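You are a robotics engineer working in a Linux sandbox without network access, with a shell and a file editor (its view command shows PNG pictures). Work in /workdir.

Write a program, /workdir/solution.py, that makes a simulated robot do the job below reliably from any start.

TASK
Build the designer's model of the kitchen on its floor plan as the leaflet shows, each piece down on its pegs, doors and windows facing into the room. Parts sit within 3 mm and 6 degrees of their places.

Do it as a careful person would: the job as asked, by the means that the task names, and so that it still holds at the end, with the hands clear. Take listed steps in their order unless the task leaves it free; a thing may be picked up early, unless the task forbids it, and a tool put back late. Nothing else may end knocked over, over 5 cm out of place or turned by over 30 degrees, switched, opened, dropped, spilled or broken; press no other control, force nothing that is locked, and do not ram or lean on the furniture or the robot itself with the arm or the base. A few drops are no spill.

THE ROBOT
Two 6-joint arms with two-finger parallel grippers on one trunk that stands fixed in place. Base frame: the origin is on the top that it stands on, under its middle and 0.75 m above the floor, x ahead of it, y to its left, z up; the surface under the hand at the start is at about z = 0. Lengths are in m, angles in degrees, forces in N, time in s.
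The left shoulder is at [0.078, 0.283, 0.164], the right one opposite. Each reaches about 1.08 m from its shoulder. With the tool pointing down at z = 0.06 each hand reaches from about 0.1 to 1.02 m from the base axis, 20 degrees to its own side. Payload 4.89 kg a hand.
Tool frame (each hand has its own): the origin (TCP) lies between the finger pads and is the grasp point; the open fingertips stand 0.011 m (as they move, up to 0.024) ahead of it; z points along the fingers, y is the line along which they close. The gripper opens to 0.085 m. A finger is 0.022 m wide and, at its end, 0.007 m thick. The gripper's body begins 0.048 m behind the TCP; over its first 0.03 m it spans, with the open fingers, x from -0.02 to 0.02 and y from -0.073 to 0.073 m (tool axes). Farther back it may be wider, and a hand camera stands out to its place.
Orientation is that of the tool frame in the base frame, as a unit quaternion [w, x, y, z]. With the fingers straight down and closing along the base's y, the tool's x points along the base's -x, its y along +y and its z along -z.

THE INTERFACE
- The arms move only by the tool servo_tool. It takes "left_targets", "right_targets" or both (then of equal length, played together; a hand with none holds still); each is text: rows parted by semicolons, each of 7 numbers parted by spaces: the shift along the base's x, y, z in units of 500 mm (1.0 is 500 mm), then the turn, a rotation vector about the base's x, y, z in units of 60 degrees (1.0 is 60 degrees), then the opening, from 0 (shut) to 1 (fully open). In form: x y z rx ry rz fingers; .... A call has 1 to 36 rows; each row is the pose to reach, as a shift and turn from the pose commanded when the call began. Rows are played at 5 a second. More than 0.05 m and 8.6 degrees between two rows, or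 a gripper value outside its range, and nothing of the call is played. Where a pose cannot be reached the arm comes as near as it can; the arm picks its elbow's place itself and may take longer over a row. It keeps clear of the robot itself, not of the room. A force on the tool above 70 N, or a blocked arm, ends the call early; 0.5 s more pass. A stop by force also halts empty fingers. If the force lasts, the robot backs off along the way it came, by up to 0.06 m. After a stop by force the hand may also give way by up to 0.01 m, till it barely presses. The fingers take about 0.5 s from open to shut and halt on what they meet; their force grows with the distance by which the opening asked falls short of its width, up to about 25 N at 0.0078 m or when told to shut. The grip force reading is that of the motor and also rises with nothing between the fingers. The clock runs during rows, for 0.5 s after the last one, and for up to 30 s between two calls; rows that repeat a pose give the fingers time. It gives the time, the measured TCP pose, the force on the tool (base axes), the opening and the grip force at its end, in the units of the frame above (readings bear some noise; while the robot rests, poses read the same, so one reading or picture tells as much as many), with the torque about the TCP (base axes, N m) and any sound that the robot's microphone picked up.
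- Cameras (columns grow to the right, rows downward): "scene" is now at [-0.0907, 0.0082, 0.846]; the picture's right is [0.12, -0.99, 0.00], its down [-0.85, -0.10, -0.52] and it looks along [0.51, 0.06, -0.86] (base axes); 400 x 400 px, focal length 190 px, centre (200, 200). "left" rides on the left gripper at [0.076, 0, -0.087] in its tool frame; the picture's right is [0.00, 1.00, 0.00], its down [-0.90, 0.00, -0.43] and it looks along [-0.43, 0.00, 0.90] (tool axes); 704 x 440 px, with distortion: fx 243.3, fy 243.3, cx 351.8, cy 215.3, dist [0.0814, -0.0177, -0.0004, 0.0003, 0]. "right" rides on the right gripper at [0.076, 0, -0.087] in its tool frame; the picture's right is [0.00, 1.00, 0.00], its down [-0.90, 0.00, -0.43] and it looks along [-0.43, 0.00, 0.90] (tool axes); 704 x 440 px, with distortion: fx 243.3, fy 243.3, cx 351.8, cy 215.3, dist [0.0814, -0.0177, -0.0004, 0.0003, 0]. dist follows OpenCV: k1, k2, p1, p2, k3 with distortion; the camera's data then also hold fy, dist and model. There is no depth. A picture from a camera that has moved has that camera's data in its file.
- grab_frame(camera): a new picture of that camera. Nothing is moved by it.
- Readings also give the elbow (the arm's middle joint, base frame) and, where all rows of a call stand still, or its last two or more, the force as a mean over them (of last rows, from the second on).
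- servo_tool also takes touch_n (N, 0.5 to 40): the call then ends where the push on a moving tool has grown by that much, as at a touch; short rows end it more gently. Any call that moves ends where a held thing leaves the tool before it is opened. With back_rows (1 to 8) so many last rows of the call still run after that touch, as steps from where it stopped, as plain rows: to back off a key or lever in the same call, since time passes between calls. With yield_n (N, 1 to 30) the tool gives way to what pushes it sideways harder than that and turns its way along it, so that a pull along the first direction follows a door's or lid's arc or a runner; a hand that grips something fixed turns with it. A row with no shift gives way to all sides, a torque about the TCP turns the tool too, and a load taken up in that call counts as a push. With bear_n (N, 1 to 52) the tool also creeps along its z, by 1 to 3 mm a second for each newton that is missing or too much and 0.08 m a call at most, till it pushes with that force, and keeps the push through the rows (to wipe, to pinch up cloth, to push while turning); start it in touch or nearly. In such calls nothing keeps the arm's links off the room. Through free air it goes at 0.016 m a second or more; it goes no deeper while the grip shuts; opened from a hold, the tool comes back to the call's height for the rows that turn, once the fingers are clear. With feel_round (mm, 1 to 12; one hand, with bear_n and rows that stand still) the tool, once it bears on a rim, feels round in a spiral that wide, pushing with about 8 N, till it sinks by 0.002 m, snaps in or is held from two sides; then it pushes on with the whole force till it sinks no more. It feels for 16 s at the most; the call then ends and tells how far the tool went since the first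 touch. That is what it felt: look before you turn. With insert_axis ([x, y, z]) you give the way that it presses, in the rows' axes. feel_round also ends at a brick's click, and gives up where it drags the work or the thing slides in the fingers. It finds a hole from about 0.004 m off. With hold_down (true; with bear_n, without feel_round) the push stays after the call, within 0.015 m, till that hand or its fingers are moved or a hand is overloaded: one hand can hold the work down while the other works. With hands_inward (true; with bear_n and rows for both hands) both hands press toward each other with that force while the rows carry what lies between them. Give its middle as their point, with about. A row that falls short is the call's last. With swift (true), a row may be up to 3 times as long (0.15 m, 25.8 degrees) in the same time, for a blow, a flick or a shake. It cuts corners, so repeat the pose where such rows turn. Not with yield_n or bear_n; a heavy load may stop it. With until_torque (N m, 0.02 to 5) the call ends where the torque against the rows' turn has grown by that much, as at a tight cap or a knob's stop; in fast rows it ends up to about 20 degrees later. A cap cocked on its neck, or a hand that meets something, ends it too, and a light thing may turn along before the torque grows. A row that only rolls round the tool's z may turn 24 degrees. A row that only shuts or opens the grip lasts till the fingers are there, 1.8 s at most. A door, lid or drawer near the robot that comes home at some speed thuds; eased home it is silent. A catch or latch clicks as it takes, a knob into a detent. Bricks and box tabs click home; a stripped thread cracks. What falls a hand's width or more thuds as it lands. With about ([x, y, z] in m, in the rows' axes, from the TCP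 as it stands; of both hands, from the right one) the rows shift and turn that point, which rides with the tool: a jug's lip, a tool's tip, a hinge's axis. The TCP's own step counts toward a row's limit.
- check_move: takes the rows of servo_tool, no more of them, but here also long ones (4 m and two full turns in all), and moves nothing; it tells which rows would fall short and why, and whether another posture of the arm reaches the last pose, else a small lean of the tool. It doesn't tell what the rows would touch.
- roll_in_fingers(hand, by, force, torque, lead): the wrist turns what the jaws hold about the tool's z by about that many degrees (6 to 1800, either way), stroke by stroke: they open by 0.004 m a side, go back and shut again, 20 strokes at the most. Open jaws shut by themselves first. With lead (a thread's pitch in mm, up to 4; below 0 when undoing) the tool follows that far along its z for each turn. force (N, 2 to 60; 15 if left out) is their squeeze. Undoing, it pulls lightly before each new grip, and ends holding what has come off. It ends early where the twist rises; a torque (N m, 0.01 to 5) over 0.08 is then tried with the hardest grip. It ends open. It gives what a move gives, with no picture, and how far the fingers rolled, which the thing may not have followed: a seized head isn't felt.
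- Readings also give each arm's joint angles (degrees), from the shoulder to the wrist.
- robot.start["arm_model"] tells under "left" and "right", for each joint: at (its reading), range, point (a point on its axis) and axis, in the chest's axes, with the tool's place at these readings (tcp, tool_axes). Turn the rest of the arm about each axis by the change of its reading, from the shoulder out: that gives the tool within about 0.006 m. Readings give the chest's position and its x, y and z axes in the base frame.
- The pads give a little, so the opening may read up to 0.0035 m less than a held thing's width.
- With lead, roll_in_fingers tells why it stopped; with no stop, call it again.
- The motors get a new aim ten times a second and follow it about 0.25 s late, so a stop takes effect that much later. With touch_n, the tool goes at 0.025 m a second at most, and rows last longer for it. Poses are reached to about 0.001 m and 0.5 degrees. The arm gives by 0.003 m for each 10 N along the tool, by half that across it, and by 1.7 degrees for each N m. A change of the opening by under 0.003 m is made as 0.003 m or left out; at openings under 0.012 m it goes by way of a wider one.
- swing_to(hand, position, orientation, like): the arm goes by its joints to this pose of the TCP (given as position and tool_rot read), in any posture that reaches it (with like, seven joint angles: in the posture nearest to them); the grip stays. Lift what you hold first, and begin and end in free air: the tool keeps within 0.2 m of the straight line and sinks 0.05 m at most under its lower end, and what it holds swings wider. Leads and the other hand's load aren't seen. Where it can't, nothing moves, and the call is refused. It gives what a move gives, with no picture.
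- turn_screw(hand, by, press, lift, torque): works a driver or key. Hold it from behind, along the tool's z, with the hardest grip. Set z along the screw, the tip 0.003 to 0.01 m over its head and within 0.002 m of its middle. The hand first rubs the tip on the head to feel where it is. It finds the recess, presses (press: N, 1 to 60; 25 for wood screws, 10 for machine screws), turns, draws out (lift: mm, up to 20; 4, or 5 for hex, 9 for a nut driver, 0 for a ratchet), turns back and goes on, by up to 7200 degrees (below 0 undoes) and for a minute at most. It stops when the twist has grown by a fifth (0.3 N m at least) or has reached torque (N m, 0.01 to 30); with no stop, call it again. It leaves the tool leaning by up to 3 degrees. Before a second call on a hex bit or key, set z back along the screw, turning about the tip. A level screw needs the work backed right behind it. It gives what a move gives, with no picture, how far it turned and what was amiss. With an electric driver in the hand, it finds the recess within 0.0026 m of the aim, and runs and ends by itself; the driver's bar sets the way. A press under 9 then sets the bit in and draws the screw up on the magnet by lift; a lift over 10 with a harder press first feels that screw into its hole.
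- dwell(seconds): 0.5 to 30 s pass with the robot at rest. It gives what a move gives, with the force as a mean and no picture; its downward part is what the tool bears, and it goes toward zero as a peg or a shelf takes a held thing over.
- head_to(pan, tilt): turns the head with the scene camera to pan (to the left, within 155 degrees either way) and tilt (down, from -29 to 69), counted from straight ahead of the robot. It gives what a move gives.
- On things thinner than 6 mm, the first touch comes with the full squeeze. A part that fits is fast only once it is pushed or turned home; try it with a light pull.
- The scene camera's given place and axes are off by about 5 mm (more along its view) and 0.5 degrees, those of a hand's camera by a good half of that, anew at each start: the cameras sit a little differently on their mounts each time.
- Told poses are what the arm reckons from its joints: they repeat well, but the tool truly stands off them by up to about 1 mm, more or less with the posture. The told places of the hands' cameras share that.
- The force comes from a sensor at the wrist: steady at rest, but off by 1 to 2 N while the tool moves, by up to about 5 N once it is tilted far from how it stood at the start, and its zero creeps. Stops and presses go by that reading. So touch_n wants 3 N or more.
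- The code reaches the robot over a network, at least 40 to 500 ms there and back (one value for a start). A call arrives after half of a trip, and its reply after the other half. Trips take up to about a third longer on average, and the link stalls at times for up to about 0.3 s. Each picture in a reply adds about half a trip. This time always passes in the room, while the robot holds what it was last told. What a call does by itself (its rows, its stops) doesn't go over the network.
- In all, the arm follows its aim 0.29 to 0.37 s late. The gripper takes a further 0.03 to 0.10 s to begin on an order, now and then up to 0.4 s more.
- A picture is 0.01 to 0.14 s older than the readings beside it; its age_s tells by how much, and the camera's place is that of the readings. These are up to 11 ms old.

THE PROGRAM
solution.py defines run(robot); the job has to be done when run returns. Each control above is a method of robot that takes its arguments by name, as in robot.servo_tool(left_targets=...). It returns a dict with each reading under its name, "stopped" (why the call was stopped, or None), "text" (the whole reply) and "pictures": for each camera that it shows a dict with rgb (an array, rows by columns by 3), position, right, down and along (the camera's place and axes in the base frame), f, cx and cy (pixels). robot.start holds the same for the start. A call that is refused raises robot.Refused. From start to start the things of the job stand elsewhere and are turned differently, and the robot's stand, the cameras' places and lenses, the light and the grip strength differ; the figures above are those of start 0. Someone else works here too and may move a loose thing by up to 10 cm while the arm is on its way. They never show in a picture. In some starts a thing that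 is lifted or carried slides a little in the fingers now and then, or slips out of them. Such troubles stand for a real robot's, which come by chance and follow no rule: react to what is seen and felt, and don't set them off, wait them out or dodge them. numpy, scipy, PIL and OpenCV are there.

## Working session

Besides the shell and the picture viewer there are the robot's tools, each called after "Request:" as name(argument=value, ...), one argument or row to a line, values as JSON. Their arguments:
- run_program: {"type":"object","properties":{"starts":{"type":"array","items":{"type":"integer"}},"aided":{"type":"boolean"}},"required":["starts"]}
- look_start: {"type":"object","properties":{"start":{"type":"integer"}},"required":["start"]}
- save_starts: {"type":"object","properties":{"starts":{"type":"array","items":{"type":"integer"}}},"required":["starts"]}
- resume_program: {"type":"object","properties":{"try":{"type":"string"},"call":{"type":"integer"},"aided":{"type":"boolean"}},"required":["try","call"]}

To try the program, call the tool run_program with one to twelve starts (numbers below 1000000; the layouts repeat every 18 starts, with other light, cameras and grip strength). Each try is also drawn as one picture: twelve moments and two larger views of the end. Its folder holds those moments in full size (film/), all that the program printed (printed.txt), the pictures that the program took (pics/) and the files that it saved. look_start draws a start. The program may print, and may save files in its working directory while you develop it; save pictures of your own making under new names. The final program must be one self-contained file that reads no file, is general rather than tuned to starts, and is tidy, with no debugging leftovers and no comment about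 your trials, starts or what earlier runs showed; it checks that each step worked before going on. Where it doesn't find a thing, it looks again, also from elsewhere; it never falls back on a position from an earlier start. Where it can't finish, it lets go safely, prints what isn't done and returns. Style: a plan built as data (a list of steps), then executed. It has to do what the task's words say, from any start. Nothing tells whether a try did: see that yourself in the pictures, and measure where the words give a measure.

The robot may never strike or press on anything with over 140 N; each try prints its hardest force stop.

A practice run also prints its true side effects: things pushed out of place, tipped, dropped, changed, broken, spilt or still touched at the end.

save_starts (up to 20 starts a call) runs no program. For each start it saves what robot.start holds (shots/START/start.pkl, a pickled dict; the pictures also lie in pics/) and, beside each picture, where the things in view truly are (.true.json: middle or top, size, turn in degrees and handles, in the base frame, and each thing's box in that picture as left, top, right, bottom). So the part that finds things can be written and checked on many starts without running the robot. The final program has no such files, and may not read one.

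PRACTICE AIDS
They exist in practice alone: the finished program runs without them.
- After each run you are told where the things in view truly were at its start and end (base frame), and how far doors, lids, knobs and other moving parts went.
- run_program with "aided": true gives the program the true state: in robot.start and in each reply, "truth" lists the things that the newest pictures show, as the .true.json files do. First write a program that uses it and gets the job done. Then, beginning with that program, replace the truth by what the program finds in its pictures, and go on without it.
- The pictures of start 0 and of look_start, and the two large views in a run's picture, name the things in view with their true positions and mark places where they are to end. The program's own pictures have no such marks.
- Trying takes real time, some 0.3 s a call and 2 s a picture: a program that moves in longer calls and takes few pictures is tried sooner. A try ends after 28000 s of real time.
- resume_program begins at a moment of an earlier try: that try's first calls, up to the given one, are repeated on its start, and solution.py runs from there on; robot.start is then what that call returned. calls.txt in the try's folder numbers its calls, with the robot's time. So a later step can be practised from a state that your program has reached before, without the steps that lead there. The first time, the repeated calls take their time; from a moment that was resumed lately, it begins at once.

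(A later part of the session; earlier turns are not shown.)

View /workdir/o.png

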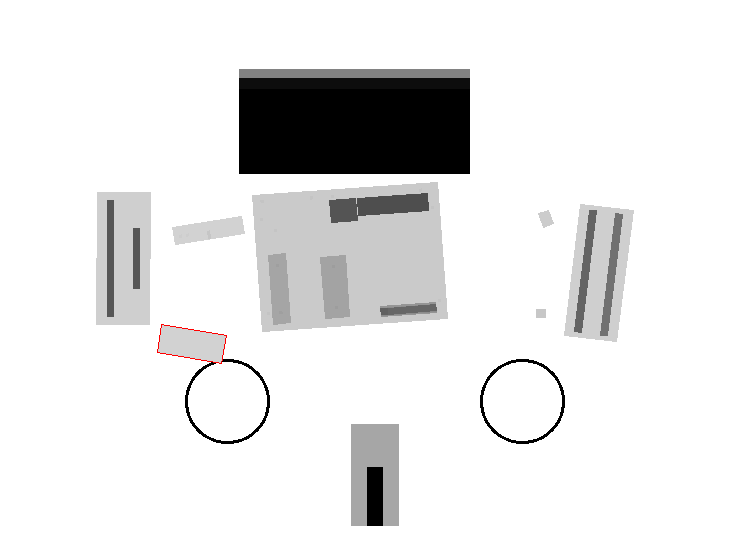

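```bash
cd /workdir/dev; ls; wc -l m_*.py; cat build.sh
```

```text
P0.pkl
brief.sh
build.sh
cal.pkl
cand0.pkl
cand1.pkl
cand10.pkl
cand11.pkl
cand12.pkl
cand13.pkl
cand14.pkl
cand15.pkl
cand16.pkl
cand17.pkl
cand2.pkl
cand3.pkl
cand4.pkl
cand5.pkl
cand6.pkl
cand7.pkl
cand8.pkl
cand9.pkl
contacts.pkl
det0.pkl
det1.pkl
det10.pkl
det11.pkl
det12.pkl
det13.pkl
det14.pkl
det15.pkl
det16.pkl
det17.pkl
det2.pkl
det3.pkl
det4.pkl
det5.pkl
det6.pkl
det7.pkl
det8.pkl
det9.pkl
dry.py
dryall.sh
dv.py
e1.py
e2.py
e3.py
e4.py
e5.py
e6.py
e7.py
ed.py
ex1.py
ex2.py
ex3.py
found0.pkl
found1.pkl
found10.pkl
found11.pkl
found12.pkl
found13.pkl
found14.pkl
found15.pkl
found16.pkl
found17.pkl
found2.pkl
found3.pkl
found4.pkl
found5.pkl
found6.pkl
found7.pkl
found8.pkl
found9.pkl
m_arm.py
m_base.py
m_body.py
m_detect.py
m_face.py
m_find.py
m_floor.py
m_grip.py
m_hand.py
m_kit.py
m_lean.py
m_move.py
m_plan.py
m_site.py
m_solid.py
m_view.py
m_work.py
mkres.py
mlib.py
mounts.pkl
old
prof.py
rp.py
selfgap.pkl
show.sh
t1.py
t10.py
t11.py
t12.py
t13.py
t14.py
t15.py
t16.py
t17.py
t18.py
t2.py
t20.py
t21.py
t22.py
t23.py
t24.py
t25.py
t26.py
t27.py
t28.py
t29.py
t3.py
t30.py
t31.py
t32.py
t33.py
t34.py
t35.py
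t36.py
t37.py
t38.py
t39.py
t4.py
t40.py
t41.py
t42.py
t43.py
t44.py
t45.py
t46.py
t47.py
t48.py
t49.py
t5.py
t50.py
t51.py
t52.py
t53.py
t54.py
t55.py
t56.py
t57.py
t58.py
t59.py
t6.py
t60.py
t61.py
t62.py
t63.py
t64.py
t65.py
t66.py
t67.py
t68.py
t69.py
t7.py
t70.py
t71.py
t72.py
t73.py
t74.py
t75.py
t76.py
t77.py
t78.py
t79.py
t8.py
t80.py
t81.py
t82.py
t83.py
t84.py
t85.py
t86.py
t87.py
t88.py
t89.py
t9.py
t90.py
t91.py
t92.py
t93.py
t94.py
t95.py
t96.py
t97.py
t98.py
t99.py
top.py
u1.py
u10.py
u11.py
u12.py
u13.py
u14.py
u15.py
u16.py
u2.py
u20.py
u21.py
u22.py
u23.py
u24.py
u25.py
u26.py
u27.py
u28.py
u3.py
u4.py
u5.py
u6.py
u7.py
u8.py
u9.py
util.py
v1.py
v2.py
v3.py
v4.py
v5.py
v6.py
v7.py
v8.py
v9.py
w1.py
w2.py
w3.py
w4.py
w5.py
w6.py
w7.py
w8.py
x_cal.py
x_close.py
x_known.py
x_log.py
x_peg.py
x_peg2.py
x_post.py
x_probe.py
x_res.py
x_survey.py
   145 m_arm.py
    71 m_base.py
   115 m_body.py
   176 m_detect.py
   101 m_face.py
   154 m_find.py
    79 m_floor.py
   158 m_grip.py
   277 m_hand.py
   148 m_kit.py
    74 m_lean.py
    75 m_move.py
   166 m_plan.py
   236 m_site.py
    96 m_solid.py
   346 m_view.py
   170 m_work.py
  2587 total
#!/bin/bash
# usage: build.sh [extra files]; concatenates the modules into solution.py
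cd /workdir/dev
cat $(for m in base solid body view kit floor face detect lean arm plan grip site move find hand work; do [ -f m_$m.py ] && echo m_$m.py; done) "$@" > ../solution.py
python -c "import ast;ast.parse(open('/workdir/solution.py').read())"
```

```bash
cd /workdir/dev; cat m_hand.py
```

```text
# ----------------------------------------------------------------------------
# Taking pieces and putting them down
# ----------------------------------------------------------------------------

LAST_LOOK, FIRST_LIFT, OVER_PEGS = 55 * MM, 12 * MM, 8 * MM
FIRM_SQUEEZE, WEAK_LEVER, CLEAR_ODDS = 27.5, 62 * MM, 12
# The heights over its place at which a load must meet less than one force, and by which it must meet the other.
FREE_HEIGHTS, BLOCKED = np.array([4.6, 3.6, 2.5]) * MM, 3.3
HOME_HEIGHTS, BORNE = np.array([-1.2, -2.4, -3.6]) * MM, 1.6
# Where the pushes aim beside the place, in mm; before each group the load is looked at anew from higher up.
NUDGES = (((0, 0), (0, 0), (1.1, 0), (-1.1, 0), (0, 1.1), (0, -1.1)),
          ((0, 0), (1.2, 1.2), (-1.2, -1.2), (1.2, -1.2), (-1.2, 1.2)),
          ((0, 0), (2.4, 0), (-2.4, 0), (0, 2.4), (0, -2.4)))


@dataclass(eq=False)
class Load:
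    """A piece in a hand."""
    piece: Piece
    transfer: Transfer
    hold: np.ndarray         # the piece's pose in the tool's frame

    @property
    def across(self):
        """The axis of the piece along which the fingers close."""
        return np.eye(3)[np.abs(self.hold[1, :3]).argmax()]

    def fit(self, views, tool, others):
        """Fit the piece as it was held, unless the views show it clearly better slid or tipped in the fingers."""
        kind, grip, loose = self.piece.kind, self.transfer.grip, np.r_[1 - self.across, self.across] > 0
        gripped, pads = tool @ inv(grip.tool) @ pose(grip.contact), hand_at(tool, grip.width)[:2]
        change = pose(-grip.contact) @ grip.tool @ self.hold @ pose(grip.contact)

        def fit_from(slide, doubt, radii):
            start = nudged(gripped, loose * slide) @ pose(-grip.contact)
            doubts = np.where(loose, doubt, np.repeat([0.7, 0.4], 3)) * np.repeat([MM, 1], 3)
            return fit_pose(kind.outline, views, start, doubts, radii, others, grip.contact)

        held = np.r_[change[:3, 3], rotvec_of(change)]
        steps = np.diag(np.repeat([5 * MM, 6], 3))[loose]
        sags = np.outer(np.arange(0, 31, 5) * MM, np.r_[-gripped[2, :3], 0, 0, 0])
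        swings = np.outer(range(-60, 61, 8), steps[-1] / 6)
        best = fit_from(held, 1.5, (3, 2, 1.5, 1.5))
        for good, starts in ((0.87, (held, *held + steps, *held - steps, *sags)),
                             (0.66, (*swings, *swings + sags[2], *2 * steps, *-2 * steps))):
            if best.even_share < good:
                rivals = [fit_from(start, 4, (7, 4, 2.5, 1.5, 1.5)) for start in starts]
                rivals = [rival for rival in rivals if rival.merit > best.merit + 0.16 / len(views)
                          and rival.odds > best.odds + CLEAR_ODDS and pads.gap(kind.blocks.at(rival.pose)) < MM]
                best = max(rivals, key=lambda rival: rival.merit, default=best)
        return best


def is_seated(kind, frame, place):
    """Whether a piece at a pose has its holes down over the pegs of a place."""
    misses = apply(frame, kind.hole_points) - apply(place, kind.hole_points)
    return np.linalg.norm(misses[:, :2], axis=1).max() < 4 * MM and np.abs(misses[:, 2]).max() < 3.3 * MM


class Handler(Finder):
    def __init__(self, robot):
        super().__init__(robot)
        self.shunned = []        # the grips that have failed: the arm, the tool's pose and how far to keep from it
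        self.restaged = []       # the pieces that have been moved to a better place
        self.weak = False        # whether the grip is too weak to hold a wall by its end

    def plan(self, piece, grips, goals, focus):
        """The best transfer of a piece to one of the goals for which the arms find their ways, or None."""
        things, shunned = self.site.things(piece), list(self.shunned)
        grips = [grip for grip in grips if not self.weak or np.linalg.norm(grip.contact[:2]) < WEAK_LEVER]

        @functools.lru_cache(maxsize=None)
        def may_park(arm, number):
            return self.waiting_pose(arm, arm.other.parks[number]) is not None

        for transfer in itertools.islice(transfers(piece, grips, goals, self.arms, may_park, things, focus, shunned), 12):
            arm, grip, tool = transfer.arm, transfer.grip, transfer.tool_at(piece)
            laden = Room(arm, things, transfer.park, piece.kind.solid.at(inv(grip.tool)), grip.width)
            laden.allow(shifted(tool, FIRST_LIFT * Z), True)
            hover = self.room(arm, transfer.park, transfer.opening).above(tool)
            if (self.gets_to(arm, hover, transfer.park, transfer.opening)
                    and laden.way(shifted(tool, FIRST_LIFT * Z), laden.above(transfer.goal @ grip.tool)) is not None):
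                return transfer
            shunned.append((arm, tool, 0.02))
        return None

    def approach(self, piece, transfer):
        """Bring the open hand over a piece, and see on the way that it is still there."""
        arm, site = transfer.arm, self.site
        self.make_way(arm, transfer.park)
        arm.opening, room = transfer.opening, self.room(arm)
        hover = room.above(transfer.tool_at(piece))
        high = shifted(hover, (SAFE_HEIGHT - hover[2, 3]) * Z)
        if high[2, 3] > hover[2, 3] + 0.03 and room.passable(hover, high):
            self.go(arm, high)
            site.note(arm.look())
            arm.move(self.room(arm).above(transfer.tool_at(piece)))
        else:
            self.go(arm, hover)
        while True:
            site.note(arm.look())
            tool = transfer.tool_at(piece)
            arm.line_up(tool, 0.2)
            if not hand_fits(tool, (transfer.grip.width, transfer.opening), site.things(piece)) or arm.falls_short(tool):
                raise Blocked(f"the fingers don't get to the {piece.kind.name}")
            if arm.aim[2, 3] < tool[2, 3] + 1.6 * LAST_LOOK:
                return
            arm.creep(shifted(tool, LAST_LOOK * Z), 0.025)

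    def pick(self, piece, transfer):
        arm, grip, site = transfer.arm, transfer.grip, self.site
        try:
            self.approach(piece, transfer)
        except Blocked:
            self.shunned.append((arm, transfer.tool_at(piece), (7 + 6 * len(self.shunned)) * MM))
            raise
        tool = transfer.tool_at(piece)
        try:
            arm.creep(tool, 0.025)
            arm.set_opening(0)
            if not -4.5 * MM < arm.width - grip.width < 2 * MM:
                site.phantoms += [replace(piece)] if arm.width < 2 * MM else []
                arm.set_opening(transfer.opening)
                raise Trouble(f"the grip on the {piece.kind.name} is amiss")
        except Trouble:
            self.shunned.append((arm, tool, 0.02))
            site.doubt(piece)
            raise
        self.weak |= arm.squeeze < FIRM_SQUEEZE
        site.take(piece)
        arm.load = Load(piece, transfer, inv(grip.tool))
        arm.move(shifted(arm.aim, FIRST_LIFT * Z), 0.1)

    def station(self, arm, goal):
        """A tool pose that holds the load near its goal, yet well clear of all things."""
        room, tool = self.room(arm), goal @ inv(arm.load.hold)
        asides = sorted(itertools.product((0, -9 * MM, 9 * MM), repeat=2), key=np.linalg.norm)
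        for rise, (x, y) in itertools.product(np.arange(16 * MM, 0.2, 4 * MM), asides):
            trial = shifted(tool, self.site.floor[:3, :3] @ (x, y, rise))
            if room.clear(trial, 4 * MM, 9 * MM):
                return trial
        raise Trouble(f"there is no room for the {arm.load.piece.kind.name}")

    def watch(self, arm, goal, earlier):
        """Bring the other hand's camera to where it sees the load, best broadside, away from the eyes of earlier looks.

        Returns whether it got there.
        """
        other, load, home = arm.other, arm.load, goal @ inv(arm.load.hold)
        rooms = [self.room(other, tool) for tool in (home, shifted(arm.aim, 0.04 * Z))]
        distances = np.array([0.13, 0.17, 0.22, 0.28]) + load.piece.kind.half.max() / 2
        blockers = self.site.sights() + arm.body(home)[0]
        for normal, eyes in (load.across, earlier), (np.cross(load.across, Z), [*earlier, apply(home, CAMERA_AT)]):
            points, normals = face_points(load.piece.kind, shifted(goal, OVER_PEGS * Z), (normal, -normal))
            vantages = self.room(other).vantages(points, normals, blockers, distances, eyes, squareness=3)
            for tool in itertools.islice((tool for tool in vantages if all(room.clear(tool) for room in rooms)), 12):
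                if self.way(other, tool) is not None:
                    self.go(other, tool)
                    earlier.append(apply(tool, CAMERA_AT))
                    return True
        return False

    def sight_load(self, arm, watched):
        """Where the load is beside the model, by its hand's camera and, if watched, by the other's."""
        load, kind, site, views = arm.load, arm.load.piece.kind, self.site, [arm.look()]
        tool = site.register(views[0], arm.cargo.at(arm.tool), True) @ arm.tool
        if watched:
            views.append(arm.other.look())
            site.register(views[-1], arm.cargo.at(arm.tool), False)
        fit = load.fit(views, tool, site.sights())
        if fit.count and fit.share < 0.4:
            raise Trouble(f"the {kind.name} doesn't show in the hand")
        load.hold, shown = inv(tool) @ fit.pose, Piece(kind, fit.pose)
        if np.linalg.norm(rotvec_of(load.transfer.grip.tool @ load.hold)) > MOST_TIP:
            self.weak |= kind.racked
            raise Trouble(f"the {kind.name} has tipped in the fingers")
        face_piece(shown, views, site.sights())
        if shown.faced and shown.pose[:3, 0] @ fit.pose[:3, 0] < 0:
            load.reverse()
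            raise Trouble(f"the {kind.name} is held the wrong way round")
        return fit.pose

    def push(self, arm, home):
        """Push the load down, feeling the way; returns whether it went over the pegs and is borne below them."""
        free = arm.force[2]

        def force_at(height):
            end = shifted(home, height * Z)
            if arm.play(arm.between(arm.aim, end, MM, 1) + [end] * 2):
                raise Trouble(f"the {arm.side} arm was stopped over the pegs")
            return arm.force[2] - free

        return (all(force_at(height) < BLOCKED for height in FREE_HEIGHTS)
                and any(force_at(height) > BORNE for height in HOME_HEIGHTS))

    def seat(self, arm, step):
        """Bring the load over its pegs and push it down on them."""
        site, kind, watched, eyes = self.site, step.kind, False, []
        place = step.pose @ flat_pose(0, 0, 0, 30 * round(yaw_of(inv(site.floor) @ arm.load.transfer.goal) / 30))

        def home(nudge=(0, 0)):
            seen = self.sight_load(arm, watched)
            if any(step.rests_on(suspect) for suspect in site.suspects):
                raise Trouble(f"what the {kind.name} goes on seems to have moved")
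            return site.floor @ pose(np.r_[nudge, 0] * MM) @ place @ inv(seen) @ arm.tool

        for nudges in NUDGES:
            self.rise(arm)
            station = self.station(arm, site.floor @ place)
            self.go(arm, self.room(arm).above(station))
            watched = self.watch(arm, site.floor @ place, eyes) or watched
            if arm.aim[2, 3] > station[2, 3] + 0.02:
                self.sight_load(arm, watched)
                station = self.station(arm, site.floor @ place)
                arm.line_up(station, 0.2)
                arm.creep(station, 0.025)
            over = shifted(home(), OVER_PEGS * Z)
            arm.line_up(over, 0.1)
            if arm.play(arm.between(arm.aim, over, 3 * MM, 1) + [over], touch_n=TOUCH):
                continue
            for nudge in nudges:
                end = home(nudge)
                arm.line_up(end, 0.05)
                if self.push(arm, end) and is_seated(kind, self.sight_load(arm, watched), site.floor @ place):
                    return
                arm.move(shifted(end, (OVER_PEGS + MM) * Z), 0.1)
        raise Trouble(f"the {kind.name} doesn't go on its pegs")

    def let_go(self, arm):
        load, arm.load = arm.load, None
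        arm.set_opening(load.transfer.release)

    def glance_at_load(self, arm):
        arm.load.hold = inv(arm.tool) @ arm.load.fit([arm.look()], arm.tool, self.site.sights()).pose

    def set_down(self, arm, goal):
        """Put the load down on the bare table."""
        piece = arm.load.piece
        self.go(arm, self.station(arm, goal))
        self.glance_at_load(arm)
        tool = goal @ inv(arm.load.hold)
        arm.line_up(tool, 0.2)
        arm.play(arm.between(arm.aim, shifted(tool, -6 * MM * Z), 1.5 * MM, 1), touch_n=3)
        self.let_go(arm)
        piece.pose, piece.level, piece.faced = goal, True, piece.faced and not piece.tumbled
        self.site.doubt(piece)
        self.rise(arm)

    def put_aside(self, arm):
        """Put the load down on a bare place, with the same side up."""
        load, site = arm.load, self.site
        self.rise(arm)
        held = Piece(load.piece.kind, arm.tool @ load.hold)
        widths, room = (arm.width, load.transfer.release), self.room(arm)
        for goal in site.resting_places(held, held.attitude):
            tool = shifted(goal @ inv(load.hold), 6 * MM * Z)
            if hand_fits(tool, widths, room.things) and room.reaches(tool, SPARE_GAP) and self.way(arm, room.above(tool)) is not None:
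                return self.set_down(arm, goal)
        raise Trouble(f"there is no place to put the {held.kind.name}")

    def restage(self, piece):
        """Move a piece to a bare place and, if it lies, tip it toward upright; returns whether that could be done."""
        grips = grips_for(piece.kind, tuple(piece.up))
        if piece.up[2] > 0:
            options = [(np.eye(3), grips), (np.eye(3), corner_grips(piece.kind))]
        else:
            options = [(attitude, grips) for attitude in tips_toward_upright(piece)]
        for attitude, grips in options:
            goals = self.site.resting_places(piece, attitude)
            transfer = goals and self.plan(piece, grips, goals, goals[0][:3, 3])
            if transfer:
                self.pick(piece, transfer)
                self.set_down(transfer.arm, transfer.goal)
                return True
        return False
```

```bash
cd /workdir/dev; cat m_work.py m_move.py
```

```text
# ----------------------------------------------------------------------------
# Carrying out the plan
# ----------------------------------------------------------------------------

TRIES, GOOD_GRIP = 14, 0.55


class Builder(Handler):
    def mend(self):
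        """After a trouble: note what has dropped, empty the hands, lift them clear and find what has moved."""
        site = self.site
        for arm in self.arms:
            if arm.dropped:
                piece = Piece(arm.load.piece.kind, arm.tool @ arm.load.hold, tumbled=True)
                arm.load = None
                site.lose(piece)
            self.rise(arm)
        if self.holder:
            self.send_off(self.holder)
            self.put_aside(self.holder)
        if site.floor_lost:
            site.find_floor(self.look_over_plate())
        self.check([])
        if site.lost or not site.searched:
            self.find_pieces()

    @property
    def holder(self):
        return next((arm for arm in self.arms if arm.load), None)

    def plan_step(self, piece, step):
        """The best transfer of an upright piece to a step's place, or None; and the merit of its grip."""
        goals = [self.site.floor @ step.pose @ flat_pose(0, 0, 0, yaw) for yaw in step.kind.free_turns]
        transfer = self.plan(piece, grips_for(step.kind, tuple(Z)), goals, self.site.floor[:3, 3])
        return transfer, transfer.grip.merit(step.kind, (piece.pose, transfer.goal)) if transfer else -np.inf

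    def fetch(self, step):
        """Take the piece for a step, or first move it to where it can be gripped better, or another off the plate."""
        site, kind = self.site, step.kind
        for _ in range(2):
            if kind not in [piece.kind for piece in site.loose] or not all(piece.sure for piece in site.loose):
                self.find_pieces(kind)
        pieces = [piece for piece in site.loose if piece.kind is kind or site.on_plate(piece.middle)]
        if not any(piece.kind is kind for piece in pieces):
            raise GivingUp(f"the {kind.name} can't be found")
        piece = min(pieces, key=lambda piece: (piece.kind is kind, np.linalg.norm(piece.middle - site.floor[:3, 3])))
        self.face(piece)
        transfer, merit = self.plan_step(piece, step) if piece.kind is kind and piece.up[2] > 0 else (None, 0)
        if transfer and (kind.racked or piece in self.restaged or piece.faced and (
                merit > GOOD_GRIP or merit > self.plan_step(Piece(kind, transfer.goal), step)[1] - 0.2)):
            self.pick(piece, transfer)
        elif self.restage(piece):
            self.restaged.append(piece)
        elif transfer:
            self.pick(piece, transfer)
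        else:
            self.shunned = []
            site.doubt(piece)
            raise Trouble(f"the {piece.kind.name} can't be taken")

    def stands(self, step, views):
        """Whether a step's piece is down on its pegs, as far as views, and more of them if need be, can tell."""
        site, kind, views = self.site, step.kind, list(views)
        others = model_outline(tuple(done for done in site.built if done is not step)).solid.at(site.floor)
        place = site.floor @ step.pose
        points, normals = face_points(kind, place, (X, Y, Z, -X, -Y))
        for looks_left in 3, 2, 1, 0:
            fit = fit_pose(kind.outline, views, place, np.repeat([2 * MM, 1.5], 3), (5, 3, 2, 1.5), others, kind.middle)
            if fit.merit > FAINT_SHARE and is_seated(kind, fit.pose, place):
                return True
            if looks_left and self.look_at(points, normals, NEAR_LOOKS, views, others + site.leaflet):
                site.register(views[-1], Boxes(), False)
        return fit.count < 25

    def check(self, views):
        """Open the suspected steps again whose pieces have left their places; what bears a piece hasn't."""
        site = self.site
        for step in site.built:
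            site.suspects |= {step for suspect in site.suspects if step.rests_on(suspect)}
        for step in reversed(site.built):
            if step in site.suspects and not any(done.rests_on(step) for done in site.built) and not self.stands(step, views):
                print(f"The {step.kind.name} isn't down on its pegs.")
                site.built = tuple(done for done in site.built if done is not step)
                site.lose(Piece(step.kind, site.floor @ step.pose @ pose(PEG * MM * Z), tumbled=True))
                views = []
        site.suspects = set()

    def place(self, arm, step):
        """Seat the load, let go of it and see that it stays."""
        site = self.site
        self.seat(arm, step)
        self.let_go(arm)
        site.built += (step,)
        site.suspects.add(step)
        self.shunned, self.restaged, arm.barred, arm.other.barred = [], [], [], []
        self.rise(arm)
        view = arm.look()
        site.register(view, Boxes(), True)
        self.check([view])

    def inspect(self):
        """Look the whole model over."""
        site, views = self.site, self.look_over_plate()
        for view in views:
            site.register(view, Boxes(), view is views[0])
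        site.suspects = set(site.built)
        self.check(views)

    def ordered(self, plan):
        """The steps in the leaflet's order; of one number, those last whose pieces will stand in a shoulder's sweep."""
        def hinders(step):
            solid = step.kind.solid.at(self.site.floor @ step.pose)
            return solid.distances([arm.shoulder for arm in self.arms]).min() < SHOULDER_SWEEP

        return sorted(plan, key=lambda step: (step.number, hinders(step)))

    def advance(self, steps):
        """Mend what is amiss, then work on the first open step; returns whether the whole model stands."""
        self.mend()
        step = next((step for step in steps if step not in self.site.built), None)
        if step is None:
            self.inspect()
            return len(self.site.built) == len(steps)
        self.fetch(step)
        if self.holder:
            self.place(self.holder, step)
        return False

    def carry_out(self, plan):
        steps, tries = self.ordered(plan), collections.Counter()
        while tries[len(self.site.built)] < TRIES:
            tries[len(self.site.built)] += 1
            try:
                if self.advance(steps):
                    return
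            except (Trouble, self.robot.Refused) as trouble:
                print(f"Trouble: {trouble}.")
        raise GivingUp("the troubles can't be mended")

    def finish(self):
        """Put down what a hand still holds, and take both hands away."""
        for arm in self.arms:
            with contextlib.suppress(Trouble, self.robot.Refused):
                if arm.load and not arm.dropped:
                    self.put_aside(arm)
            with contextlib.suppress(Trouble, self.robot.Refused):
                if arm.load and not arm.dropped:
                    arm.play(arm.between(arm.aim, shifted(arm.aim, -arm.aim[2, 3] * Z), 3 * MM, 1), touch_n=3)
            with contextlib.suppress(Trouble, self.robot.Refused):
                if arm.load:
                    self.let_go(arm)
                self.rise(arm)
        for arm in self.arms:
            with contextlib.suppress(Trouble, self.robot.Refused):
                self.send_off(arm)


def run(robot):
    builder = Builder(robot)
    try:
        builder.survey()
        builder.carry_out(PLAN)
    except Exception as reason:
        print(f"Stopped: {reason}.")
    if builder.site:
        builder.finish()
    undone = [step.kind.name for step in PLAN if not builder.site or step not in builder.site.built]
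    print(f"Not in place: {', '.join(undone)}." if undone else "The kitchen is built.")


# ----------------------------------------------------------------------------
# Getting about with two arms
# ----------------------------------------------------------------------------

CARRY_PACE, WALL_PACE = 0.55, 0.2


class Mover:
    def __init__(self, robot):
        self.robot, self.site = robot, None
        self.arms = right, left = Arm(robot, "right"), Arm(robot, "left")
        right.other, left.other = left, right

    def room(self, arm, other_tool=None, opening=None):
        """An arm's room, with the other arm at a pose and the fingers at an opening, or as they stand."""
        things = self.site.things() + arm.other.cargo.at(arm.other.tool if other_tool is None else other_tool)
        room = Room(arm, things, other_tool, arm.cargo, arm.width if arm.load else opening or arm.opening)
        room.allow(arm.aim, other_tool is None)
        return room

    def way(self, arm, goal):
        """A low way for a load, or one above all pieces for an empty hand; or None."""
        return self.room(arm).way(arm.aim, goal, 0 if arm.load else SAFE_HEIGHT)

    def go(self, arm, goal):
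        if np.allclose(arm.aim[:3, 3], goal[:3, 3], atol=MM) and np.allclose(arm.aim, goal, atol=0.01):
            return
        way = self.way(arm, goal)
        if way is None:
            raise Trouble(f"the {arm.side} arm finds no way")
        pace = (WALL_PACE if arm.load.piece.kind.racked else CARRY_PACE) if arm.load else 1
        try:
            for corner in way:
                arm.move(corner, pace)
        except Blocked:
            arm.barred += [] if arm.load else [goal]
            raise

    def rise(self, arm):
        """Go straight up till the hand and its load are clear of all things."""
        end = self.room(arm).above(arm.aim)
        if end[2, 3] > arm.aim[2, 3]:
            arm.move(end, 0.2 if arm.load else 0.4)

    def waiting_pose(self, arm, park):
        """Where an arm can wait while the other one goes to a park: where it is, or at a park of its own; or None."""
        other = arm.other
        if np.allclose(other.aim, park, atol=0.01) or self.way(other, park) is not None:
            return arm.aim
        return next((own for own in arm.parks if not arm.load and self.way(arm, own) is not None
                     and self.room(other, own).way(other.aim, park, SAFE_HEIGHT) is not None), None)

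    def make_way(self, arm, park):
        """Send the other arm to a park; this one draws back first if it is in the way."""
        waiting = self.waiting_pose(arm, park)
        if waiting is None:
            raise Trouble(f"the {arm.other.side} arm can't make way")
        self.go(arm, waiting)
        self.go(arm.other, park)

    def gets_to(self, arm, goal, park, opening=None):
        """Whether the other arm can go to a park, and this one's empty hand then to a goal."""
        waiting = self.waiting_pose(arm, park)
        return waiting is not None and self.room(arm, park, opening).way(waiting, goal, SAFE_HEIGHT) is not None

    def parks(self, arm):
        """The parks that the other arm can go to."""
        return (park for park in arm.other.parks if self.waiting_pose(arm, park) is not None)

    def send_off(self, arm):
        """Send the other arm to the first park that it can go to."""
        for park in itertools.islice(self.parks(arm), 1):
            self.make_way(arm, park)
```

```bash
cd /workdir/dev; cat m_base.py m_arm.py m_plan.py
```

```text
import collections
import contextlib
import functools
import heapq
import itertools
from dataclasses import dataclass, field, replace

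import cv2
import numpy as np
from scipy import ndimage
from scipy.spatial.transform import Rotation

# ----------------------------------------------------------------------------
# Geometry.  A pose is a 4 x 4 matrix; lengths are in m and angles in degrees.
# ----------------------------------------------------------------------------

MM = 0.001
X, Y, Z = np.eye(3)


def turn(rotvec):
    return Rotation.from_rotvec(np.radians(rotvec)).as_matrix()


def rotvec_of(matrix):
    return np.degrees(Rotation.from_matrix(matrix[:3, :3]).as_rotvec())


def pose(position=(0, 0, 0), axes=np.eye(3)):
    result = np.eye(4)
    result[:3, :3], result[:3, 3] = axes, position
    return result


def flat_pose(x, y, z, yaw):
    return pose((x, y, z), turn(yaw * Z))


def inv(frame):
    return pose(-frame[:3, :3].T @ frame[:3, 3], frame[:3, :3].T)


def apply(frame, points):
    return np.asarray(points) @ frame[:3, :3].T + frame[:3, 3]


def shifted(frame, shift):
    return pose(frame[:3, 3] + shift, frame[:3, :3])


def yaw_of(frame):
    return np.degrees(np.arctan2(frame[1, 0], frame[0, 0]))


def wrap(angle):
    return (angle + 180) % 360 - 180


def unit(vectors):
    return vectors / np.maximum(np.linalg.norm(vectors, axis=-1, keepdims=True), 1e-12)


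def cross(a, b):
    return np.array([a[1] * b[2] - a[2] * b[1], a[2] * b[0] - a[0] * b[2], a[0] * b[1] - a[1] * b[0]])


def spaced(start, end, step):
    """Points from start to end, at most a step apart."""
    way = np.subtract(end, start)
    count = max(int(np.ceil(np.sqrt(way @ way) / step)), 1)
    return start + np.arange(count + 1)[:, None] / count * way


# ----------------------------------------------------------------------------
# An arm: its moves and its camera
# ----------------------------------------------------------------------------

ROW_SHIFT, ROW_TURN, MOST_ROWS, ROWS_A_SECOND = 0.045, 8.0, 36, 5
TOUCH, WARY_PACE = 5.0, 0.3
PARKS = ((0.44, 0.42, 0.32), (0.46, 0.3, 0.38), (0.34, 0.64, 0.3), (0.44, 0.2, 0.43))


class Trouble(Exception):
    """A step went wrong in a way that a fresh look may mend."""


class Blocked(Trouble):
    """An arm doesn't get to a pose."""


class Arm:
    def __init__(self, robot, side):
        self.robot, self.side, self.reading = robot, side, robot.start
        self.shoulder = np.add(robot.start["chest position"], robot.start["arm_model"][side]["point"][0])
        self.inward = -np.sign(self.shoulder[1])
        self.aim, self.opening = self.tool, FULL_OPENING
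        self.mount = np.zeros(6)
        self.parks = [tool_pose((x, -self.inward * y, z), 0) for x, y, z in PARKS]
        self.other = self.load = None
        self.barred = []         # the poses that it has failed to get to
        self.top_pace = 1.0      # which falls once it has run into something

    @property
    def tool(self):
        w, x, y, z = self.reading[f"{self.side}_tool_rot"]
        return pose(self.reading[f"{self.side}_position"], Rotation.from_quat([x, y, z, w]).as_matrix())

    @property
    def width(self):
        return self.reading[f"{self.side}_width"]

    @property
    def force(self):
        return np.array(self.reading[f"{self.side}_contact_force"])

    @property
    def squeeze(self):
        return self.reading[f"{self.side}_gripper_force"]

    @property
    def cargo(self):
        """The solid of what the hand holds, in the tool's frame."""
        return self.load.piece.kind.solid.at(self.load.hold) if self.load else Boxes()

    @property
    def dropped(self):
        """Whether the fingers have lost their load."""
        return self.load is not None and self.width < self.load.transfer.grip.width / 2

    def posture(self, tool):
        return Posture(self.shoulder, tool)

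    def body(self, tool=None):
        """The hand and the links at a tool pose, or as they stand now."""
        tool = self.tool if tool is None else tool
        return hand_at(tool, self.width), self.posture(tool).links

    def yaw_and_lean(self, tool):
        """A tool pose as tool_pose takes it, with the yaw counted as the wrist winds."""
        axis = np.cross(-Z, tool[:3, 2])
        lean = unit(axis) * np.degrees(np.arctan2(np.linalg.norm(axis), -tool[2, 2]))
        posture = self.posture(tool)
        about = posture.heading + posture.twist
        return about + wrap(yaw_of(turn(-lean) @ tool[:3, :3] @ DOWN) - about), lean

    def between(self, start, end, shift, angle, eased=False):
        """The poses from start to end in steps of at most that shift and angle."""
        (yaw, lean), (end_yaw, end_lean) = self.yaw_and_lean(start), self.yaw_and_lean(end)
        way = end[:3, 3] - start[:3, 3]
        swing = abs(end_yaw - yaw) + np.linalg.norm(end_lean - lean)
        count = int(np.ceil(max(np.linalg.norm(way) / shift, swing / angle, 1)))
        paces = np.r_[0.35, 0.7, np.ones(max(count - 2, 0)), 0.7, 0.35] if eased and count > 1 else np.ones(count)
        return [tool_pose(start[:3, 3] + part * way, yaw + part * (end_yaw - yaw), lean + part * (end_lean - lean))
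                for part in np.cumsum(paces) / paces.sum()]

    def targets(self, poses):
        rows = [np.r_[(row[:3, 3] - self.aim[:3, 3]) / 0.5, rotvec_of(row @ inv(self.aim)) / 60,
                      self.opening / FULL_OPENING] for row in poses]
        return {f"{self.side}_targets": "; ".join(" ".join(f"{value:.6f}" for value in row) for row in rows)}

    def falls_short(self, end):
        """Whether the robot says that it can't go straight to a pose."""
        poses = self.between(self.aim, end, ROW_SHIFT / 2, ROW_TURN)
        return "fall short" in self.robot.check_move(**self.targets(poses))["text"]

    def play(self, poses, **options):
        """Play poses as rows; returns why the robot stopped short, or None."""
        while poses:
            turns = [np.linalg.norm(rotvec_of(b @ inv(a))) for a, b in zip([self.aim] + poses, poses)]
            count = min(MOST_ROWS, np.searchsorted(np.cumsum(turns), 170))
            self.reading = self.robot.servo_tool(**self.targets(poses[:count]), **options)
            self.aim, poses = self.tool if self.reading["stopped"] else poses[count - 1], poses[count:]
            if self.dropped:
                raise Trouble(f"the {self.load.piece.kind.name} has left the fingers")
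            if self.reading["stopped"]:
                return self.reading["stopped"]
        return None

    def move(self, end, pace=1.0, **options):
        """Go straight to a pose through free air.

        The rows count from the commanded pose, which is never told: aim follows it, and is drawn
        toward the readings so that their steady offset drops out but not their scatter.
        """
        pace = min(pace, self.top_pace)
        for _ in range(2):
            poses = self.between(self.aim, end, pace * ROW_SHIFT, pace * ROW_TURN, eased=True)
            stopped = self.play(poses + [end], **options)
            if stopped:
                self.top_pace = self.other.top_pace = self.top_pace if options else WARY_PACE
                raise Blocked(f"the {self.side} arm was {stopped}")
            miss = inv(end) @ self.tool
            if np.linalg.norm(miss[:3, 3]) < 2 * MM and np.linalg.norm(rotvec_of(miss)) < 1:
                self.aim = nudged(end, 0.35 * np.r_[miss[:3, 3], rotvec_of(miss)])
                return
            self.aim = self.tool
            if np.linalg.norm(self.force) > 2 * TOUCH:
                break
        raise Blocked(f"the {self.side} arm fell short")

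    def creep(self, end, speed):
        """Go straight to a pose at a speed in m/s, and stop at a touch."""
        self.move(end, speed / ROWS_A_SECOND / ROW_SHIFT, touch_n=TOUCH)

    def line_up(self, end, pace):
        """Go over a pose without changing height."""
        self.move(shifted(end, (self.aim[2, 3] - end[2, 3]) * Z), pace)

    def set_opening(self, opening):
        self.opening = np.clip(opening, 0, FULL_OPENING)
        self.play([self.aim] * 2)

    def look(self):
        picture = self.robot.grab_frame(camera=self.side)["pictures"][self.side]
        hand, links = self.body()
        return View(picture, self.mount, [hand[:-2].grown(MM), links, *self.other.body()])


# ----------------------------------------------------------------------------
# Room to move in: clear poses, ways and places to look from
# ----------------------------------------------------------------------------

# The table, and the walls and chairs round it.
BOUNDS = Boxes.spanning((-1000, 1500, -1000, 1000, -100, 0), (-1000, 1500, -1000, -750, 0, 1500),
                        (-1000, 1500, 750, 1000, 0, 1500), (1000, 1500, -1000, 1000, 0, 1500),
                        (-1000, -160, -210, 360, 0, 210))
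TRAVEL_GAP, TIGHT_GAP, LINK_GAP, SELF_GAP, SPARE_GAP = np.array([14, 1, 4, 3, 10]) * MM
SAFE_HEIGHT, HIGHEST, MOST_TIP = 0.21, 0.46, 13
FINGER_SWEEP = Boxes.spanning((-11, 11, -25, 25, -30, 25), (-11, 11, -42, 42, -30, 20))
SIGHTS = unit(np.array([(-0.33, 0, 1), (-0.12, 0.55, 1), (-0.12, -0.55, 1), (0.05, 0, 1)]))


class Room:
    """What one arm has to keep clear of, with a load (in the tool's frame) and its fingers at a width.

    An empty hand keeps so far from things that its fingers may open and shut.
    """

    def __init__(self, arm, things, other_tool, load, width, self_gap=SELF_GAP):
        self.arm, self.things, self.load = arm, things + BOUNDS, load
        self.swaying = load.at(pose(axes=turn(MOST_TIP * Y))) + load.at(pose(axes=turn(-MOST_TIP * Y)))
        self.own_hand = hand_at(pose(), width)
        self.hand = self.own_hand if load else FINGER_SWEEP + hand_at(pose(), FULL_OPENING)
        self.other_hand, self.other_links = arm.other.body(other_tool)
        self.self_gap, self.slack = self_gap, 0.01

    def own_gaps(self, tool, posture):
        """The gaps between the robot's own parts."""
        moving, inner, hand = posture.moving, posture.foot + posture.upper, self.own_hand.at(tool)
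        for first, second in ((inner, posture.outer), (posture.foot, posture.fore), (inner + self.other_links, hand),
                              (moving, self.other_links), (moving, self.other_hand),
                              (hand + self.load.at(tool), self.other_hand.grown(TRAVEL_GAP))):
            yield first.gap(second)

    def allow(self, tool, own):
        """Let the arm stay as stretched and as near to things as it is at a pose; with own, also to the robot itself."""
        posture = self.arm.posture(tool)
        self.slack = min(self.slack, posture.slack - MM)
        gaps = (self.things.distances(posture.moving.middles) - posture.moving.radii).min(1, keepdims=True)
        self.things = self.things.grown(np.minimum(gaps - LINK_GAP - 0.5 * MM, 0))
        if own:
            self.self_gap = min(self.self_gap, min(self.own_gaps(tool, posture)) - MM)

    def reaches(self, tool, spare=0.0):
        """Whether the arm reaches a pose without its links coming near anything, itself included."""
        posture = self.arm.posture(tool)
        if posture.slack <= self.slack or abs(posture.twist) >= 170:
            return False
        links = posture.foot + posture.upper + self.other_links
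        links.radii = np.minimum(links.radii, BASE_RADIUS)
        return (posture.moving.gap(self.things) > LINK_GAP + spare
                and all(gap > self.self_gap + spare for gap in self.own_gaps(tool, posture))
                and links.gap(self.load.at(tool)) > TIGHT_GAP)

    def clear(self, tool, gap=TRAVEL_GAP, load_gap=None):
        """Whether the arm reaches a pose and its hand and load leave a gap to everything there.

        Without a gap of its own, the load keeps that of the hand even if it tips in the fingers.
        """
        load, load_gap = (self.swaying, gap) if load_gap is None else (self.load, load_gap)
        return (self.hand.at(tool).gap(self.things, gap) >= gap
                and load.at(tool).gap(self.things, abs(load_gap)) >= load_gap and self.reaches(tool))

    def passable(self, start, end, gap=TRAVEL_GAP, load_gap=None):
        poses = self.arm.between(start, end, 12 * MM, 5)
        if not all(self.clear(poses[k], gap, load_gap) for k in np.argsort(np.arange(len(poses)) % 5, kind="stable")):
            return False
        twists = [self.arm.posture(tool).twist for tool in [start] + poses]
        return np.abs(np.diff(twists)).max() < 30

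    def above(self, tool):
        """The first pose straight above a pose at which the hand and its load are well clear of all things."""
        while tool[2, 3] < HIGHEST and (self.hand + self.swaying).at(tool).gap(self.things, TRAVEL_GAP) < TRAVEL_GAP:
            tool = shifted(tool, 4 * MM * Z)
        return next(filter(self.reaches, (shifted(tool, rise * Z) for rise in np.arange(0, 0.07, 0.01))), tool)

    def plain_way(self, start, goal, lowest):
        """Straight to a goal, or up, across as low as is clear, and down; or None."""
        if min(start[2, 3], goal[2, 3]) >= lowest - MM and self.clear(start) and self.passable(start, goal):
            return [goal]
        for height in np.arange(max(start[2, 3], goal[2, 3], lowest), HIGHEST, 15 * MM):
            first, last = (shifted(end, (height - end[2, 3]) * Z) for end in (start, goal))
            if self.clear(first) and self.clear(last) and self.passable(first, last):
                upright = all(self.passable(*leg, TIGHT_GAP, -TIGHT_GAP) for leg in ((start, first), (goal, last)))
                return [first, last, goal] if upright else None
        return None

    def escape(self, start):
        """Small steps from a tight corner till the hand gets straight to the open space before the arm; or None."""
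        start = self.above(start)
        if not self.reaches(start):
            return None
        yaw, lean = self.arm.yaw_and_lean(start)
        first, steps = np.r_[start[:3, 3], yaw, lean[:2]], np.array([0.025, 0.025, 0.025, 15, 10, 10])
        hub = np.array([0.36, -0.27 * self.arm.inward, 0.33, np.clip(self.arm.posture(start).twist, -150, 150), 0, 0])
        queue, ways = [(0, (0,) * 6, ())], {(): [start]}
        for _ in range(1200):
            _, node, parent = heapq.heappop(queue)
            at = first + steps * node
            tool = tool_pose(at[:3], at[3], (*at[4:], 0))
            if node not in ways and self.passable(ways[parent][-1], tool):
                ways[node] = ways[parent] + [tool]
                if self.passable(tool, tool_pose(hub[:3], hub[3])):
                    return ways[node] + [tool_pose(hub[:3], hub[3])]
                for move in (*np.eye(6, dtype=int), *-np.eye(6, dtype=int)):
                    left = np.linalg.norm(((at - hub) / steps + move) * [1, 1, 1, 0.4, 0.4, 0.4])
                    heapq.heappush(queue, (left, tuple(node + move), node))
            if not queue:
                break
        return None

    def way(self, start, goal, lowest=0.0):
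        """The corners of a clear way to a goal, or None."""
        if not self.reaches(goal) or any(np.allclose(goal, barred, atol=0.02) for barred in self.arm.barred):
            return None
        corners = self.plain_way(start, goal, lowest)
        if corners is None:
            out, back = self.escape(start), self.escape(goal)
            if not (out and back and self.passable(out[-1], back[-1])):
                return None
            rest, corners = out[1:] + back[::-1], out[:1]
            while rest:
                skip = next((k for k in range(len(rest) - 1, 0, -1) if self.passable(corners[-1], rest[k])), 0)
                corners, rest = corners + [rest[skip]], rest[skip + 1:]
            corners.append(goal)
        return [corner for corner, before in zip(corners, [start] + corners) if not np.allclose(corner, before, atol=0.2 * MM)]

    def vantages(self, points, normals, blockers, distances, earlier, headroom=0.0, squareness=1):
        """Clear tool poses, with the hand above a height, for a picture of points that face along normals.

        The best comes first; slanting looks, the more so with squareness, and places near the eyes of
        earlier pictures count for less.
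        """
        target, start, options = points.mean(0), self.arm.aim, []
        start_yaw, _ = self.arm.yaw_and_lean(start)
        for distance, height, bearing in itertools.product(distances, (35, 48, 62, 78), range(0, 360, 20)):
            eye = target + distance * turn(bearing * Z) @ turn(-height * Y) @ X
            rays = points - eye
            facing = np.maximum(-(unit(rays) * normals).sum(1), 0)
            worth = facing ** squareness / (rays ** 2).sum(1) * ~blockers.hide(eye, points)
            for former in earlier:
                worth *= np.clip(np.linalg.norm(unit(eye - target) - unit(former - target)), 0.05, 1)
            for sight in SIGHTS if worth.any() else ():
                tool = tool_seeing(eye, target, sight)
                if self.arm.posture(tool).slack > self.slack:
                    x, y, z = (rays @ tool[:3, :3]).T
                    framed = (np.abs(y) < 1.2 * z) & (-0.75 * z < x) & (x < 0.27 * z)
                    yaw, lean = self.arm.yaw_and_lean(tool)
                    effort = abs(yaw - start_yaw) / 900 + np.linalg.norm(lean) / 200 + np.linalg.norm(tool[:3, 3] - start[:3, 3]) / 2
                    options.append((worth @ framed / (1 + effort), tool))
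        return (tool for merit, tool in sorted(options, key=lambda option: -option[0])
                if merit > 0 and self.hand.at(tool).corners()[..., 2].min() > headroom
                and self.clear(tool, 20 * MM) and self.reaches(tool, SPARE_GAP))


def tool_seeing(eye, target, sight):
    """The least leaning tool pose whose camera, at the eye, has the target along a line of the tool's frame."""
    wanted, level = unit(target - eye), DOWN @ sight
    yaw = np.degrees(np.arctan2(wanted[1], wanted[0]) - np.arctan2(level[1], level[0]))
    level = turn(yaw * Z) @ level
    tool = tool_pose((0, 0, 0), yaw, unit(np.cross(level, wanted)) * np.degrees(np.arccos(min(1, level @ wanted))))
    return shifted(tool, eye - tool[:3, :3] @ CAMERA_AT)
```

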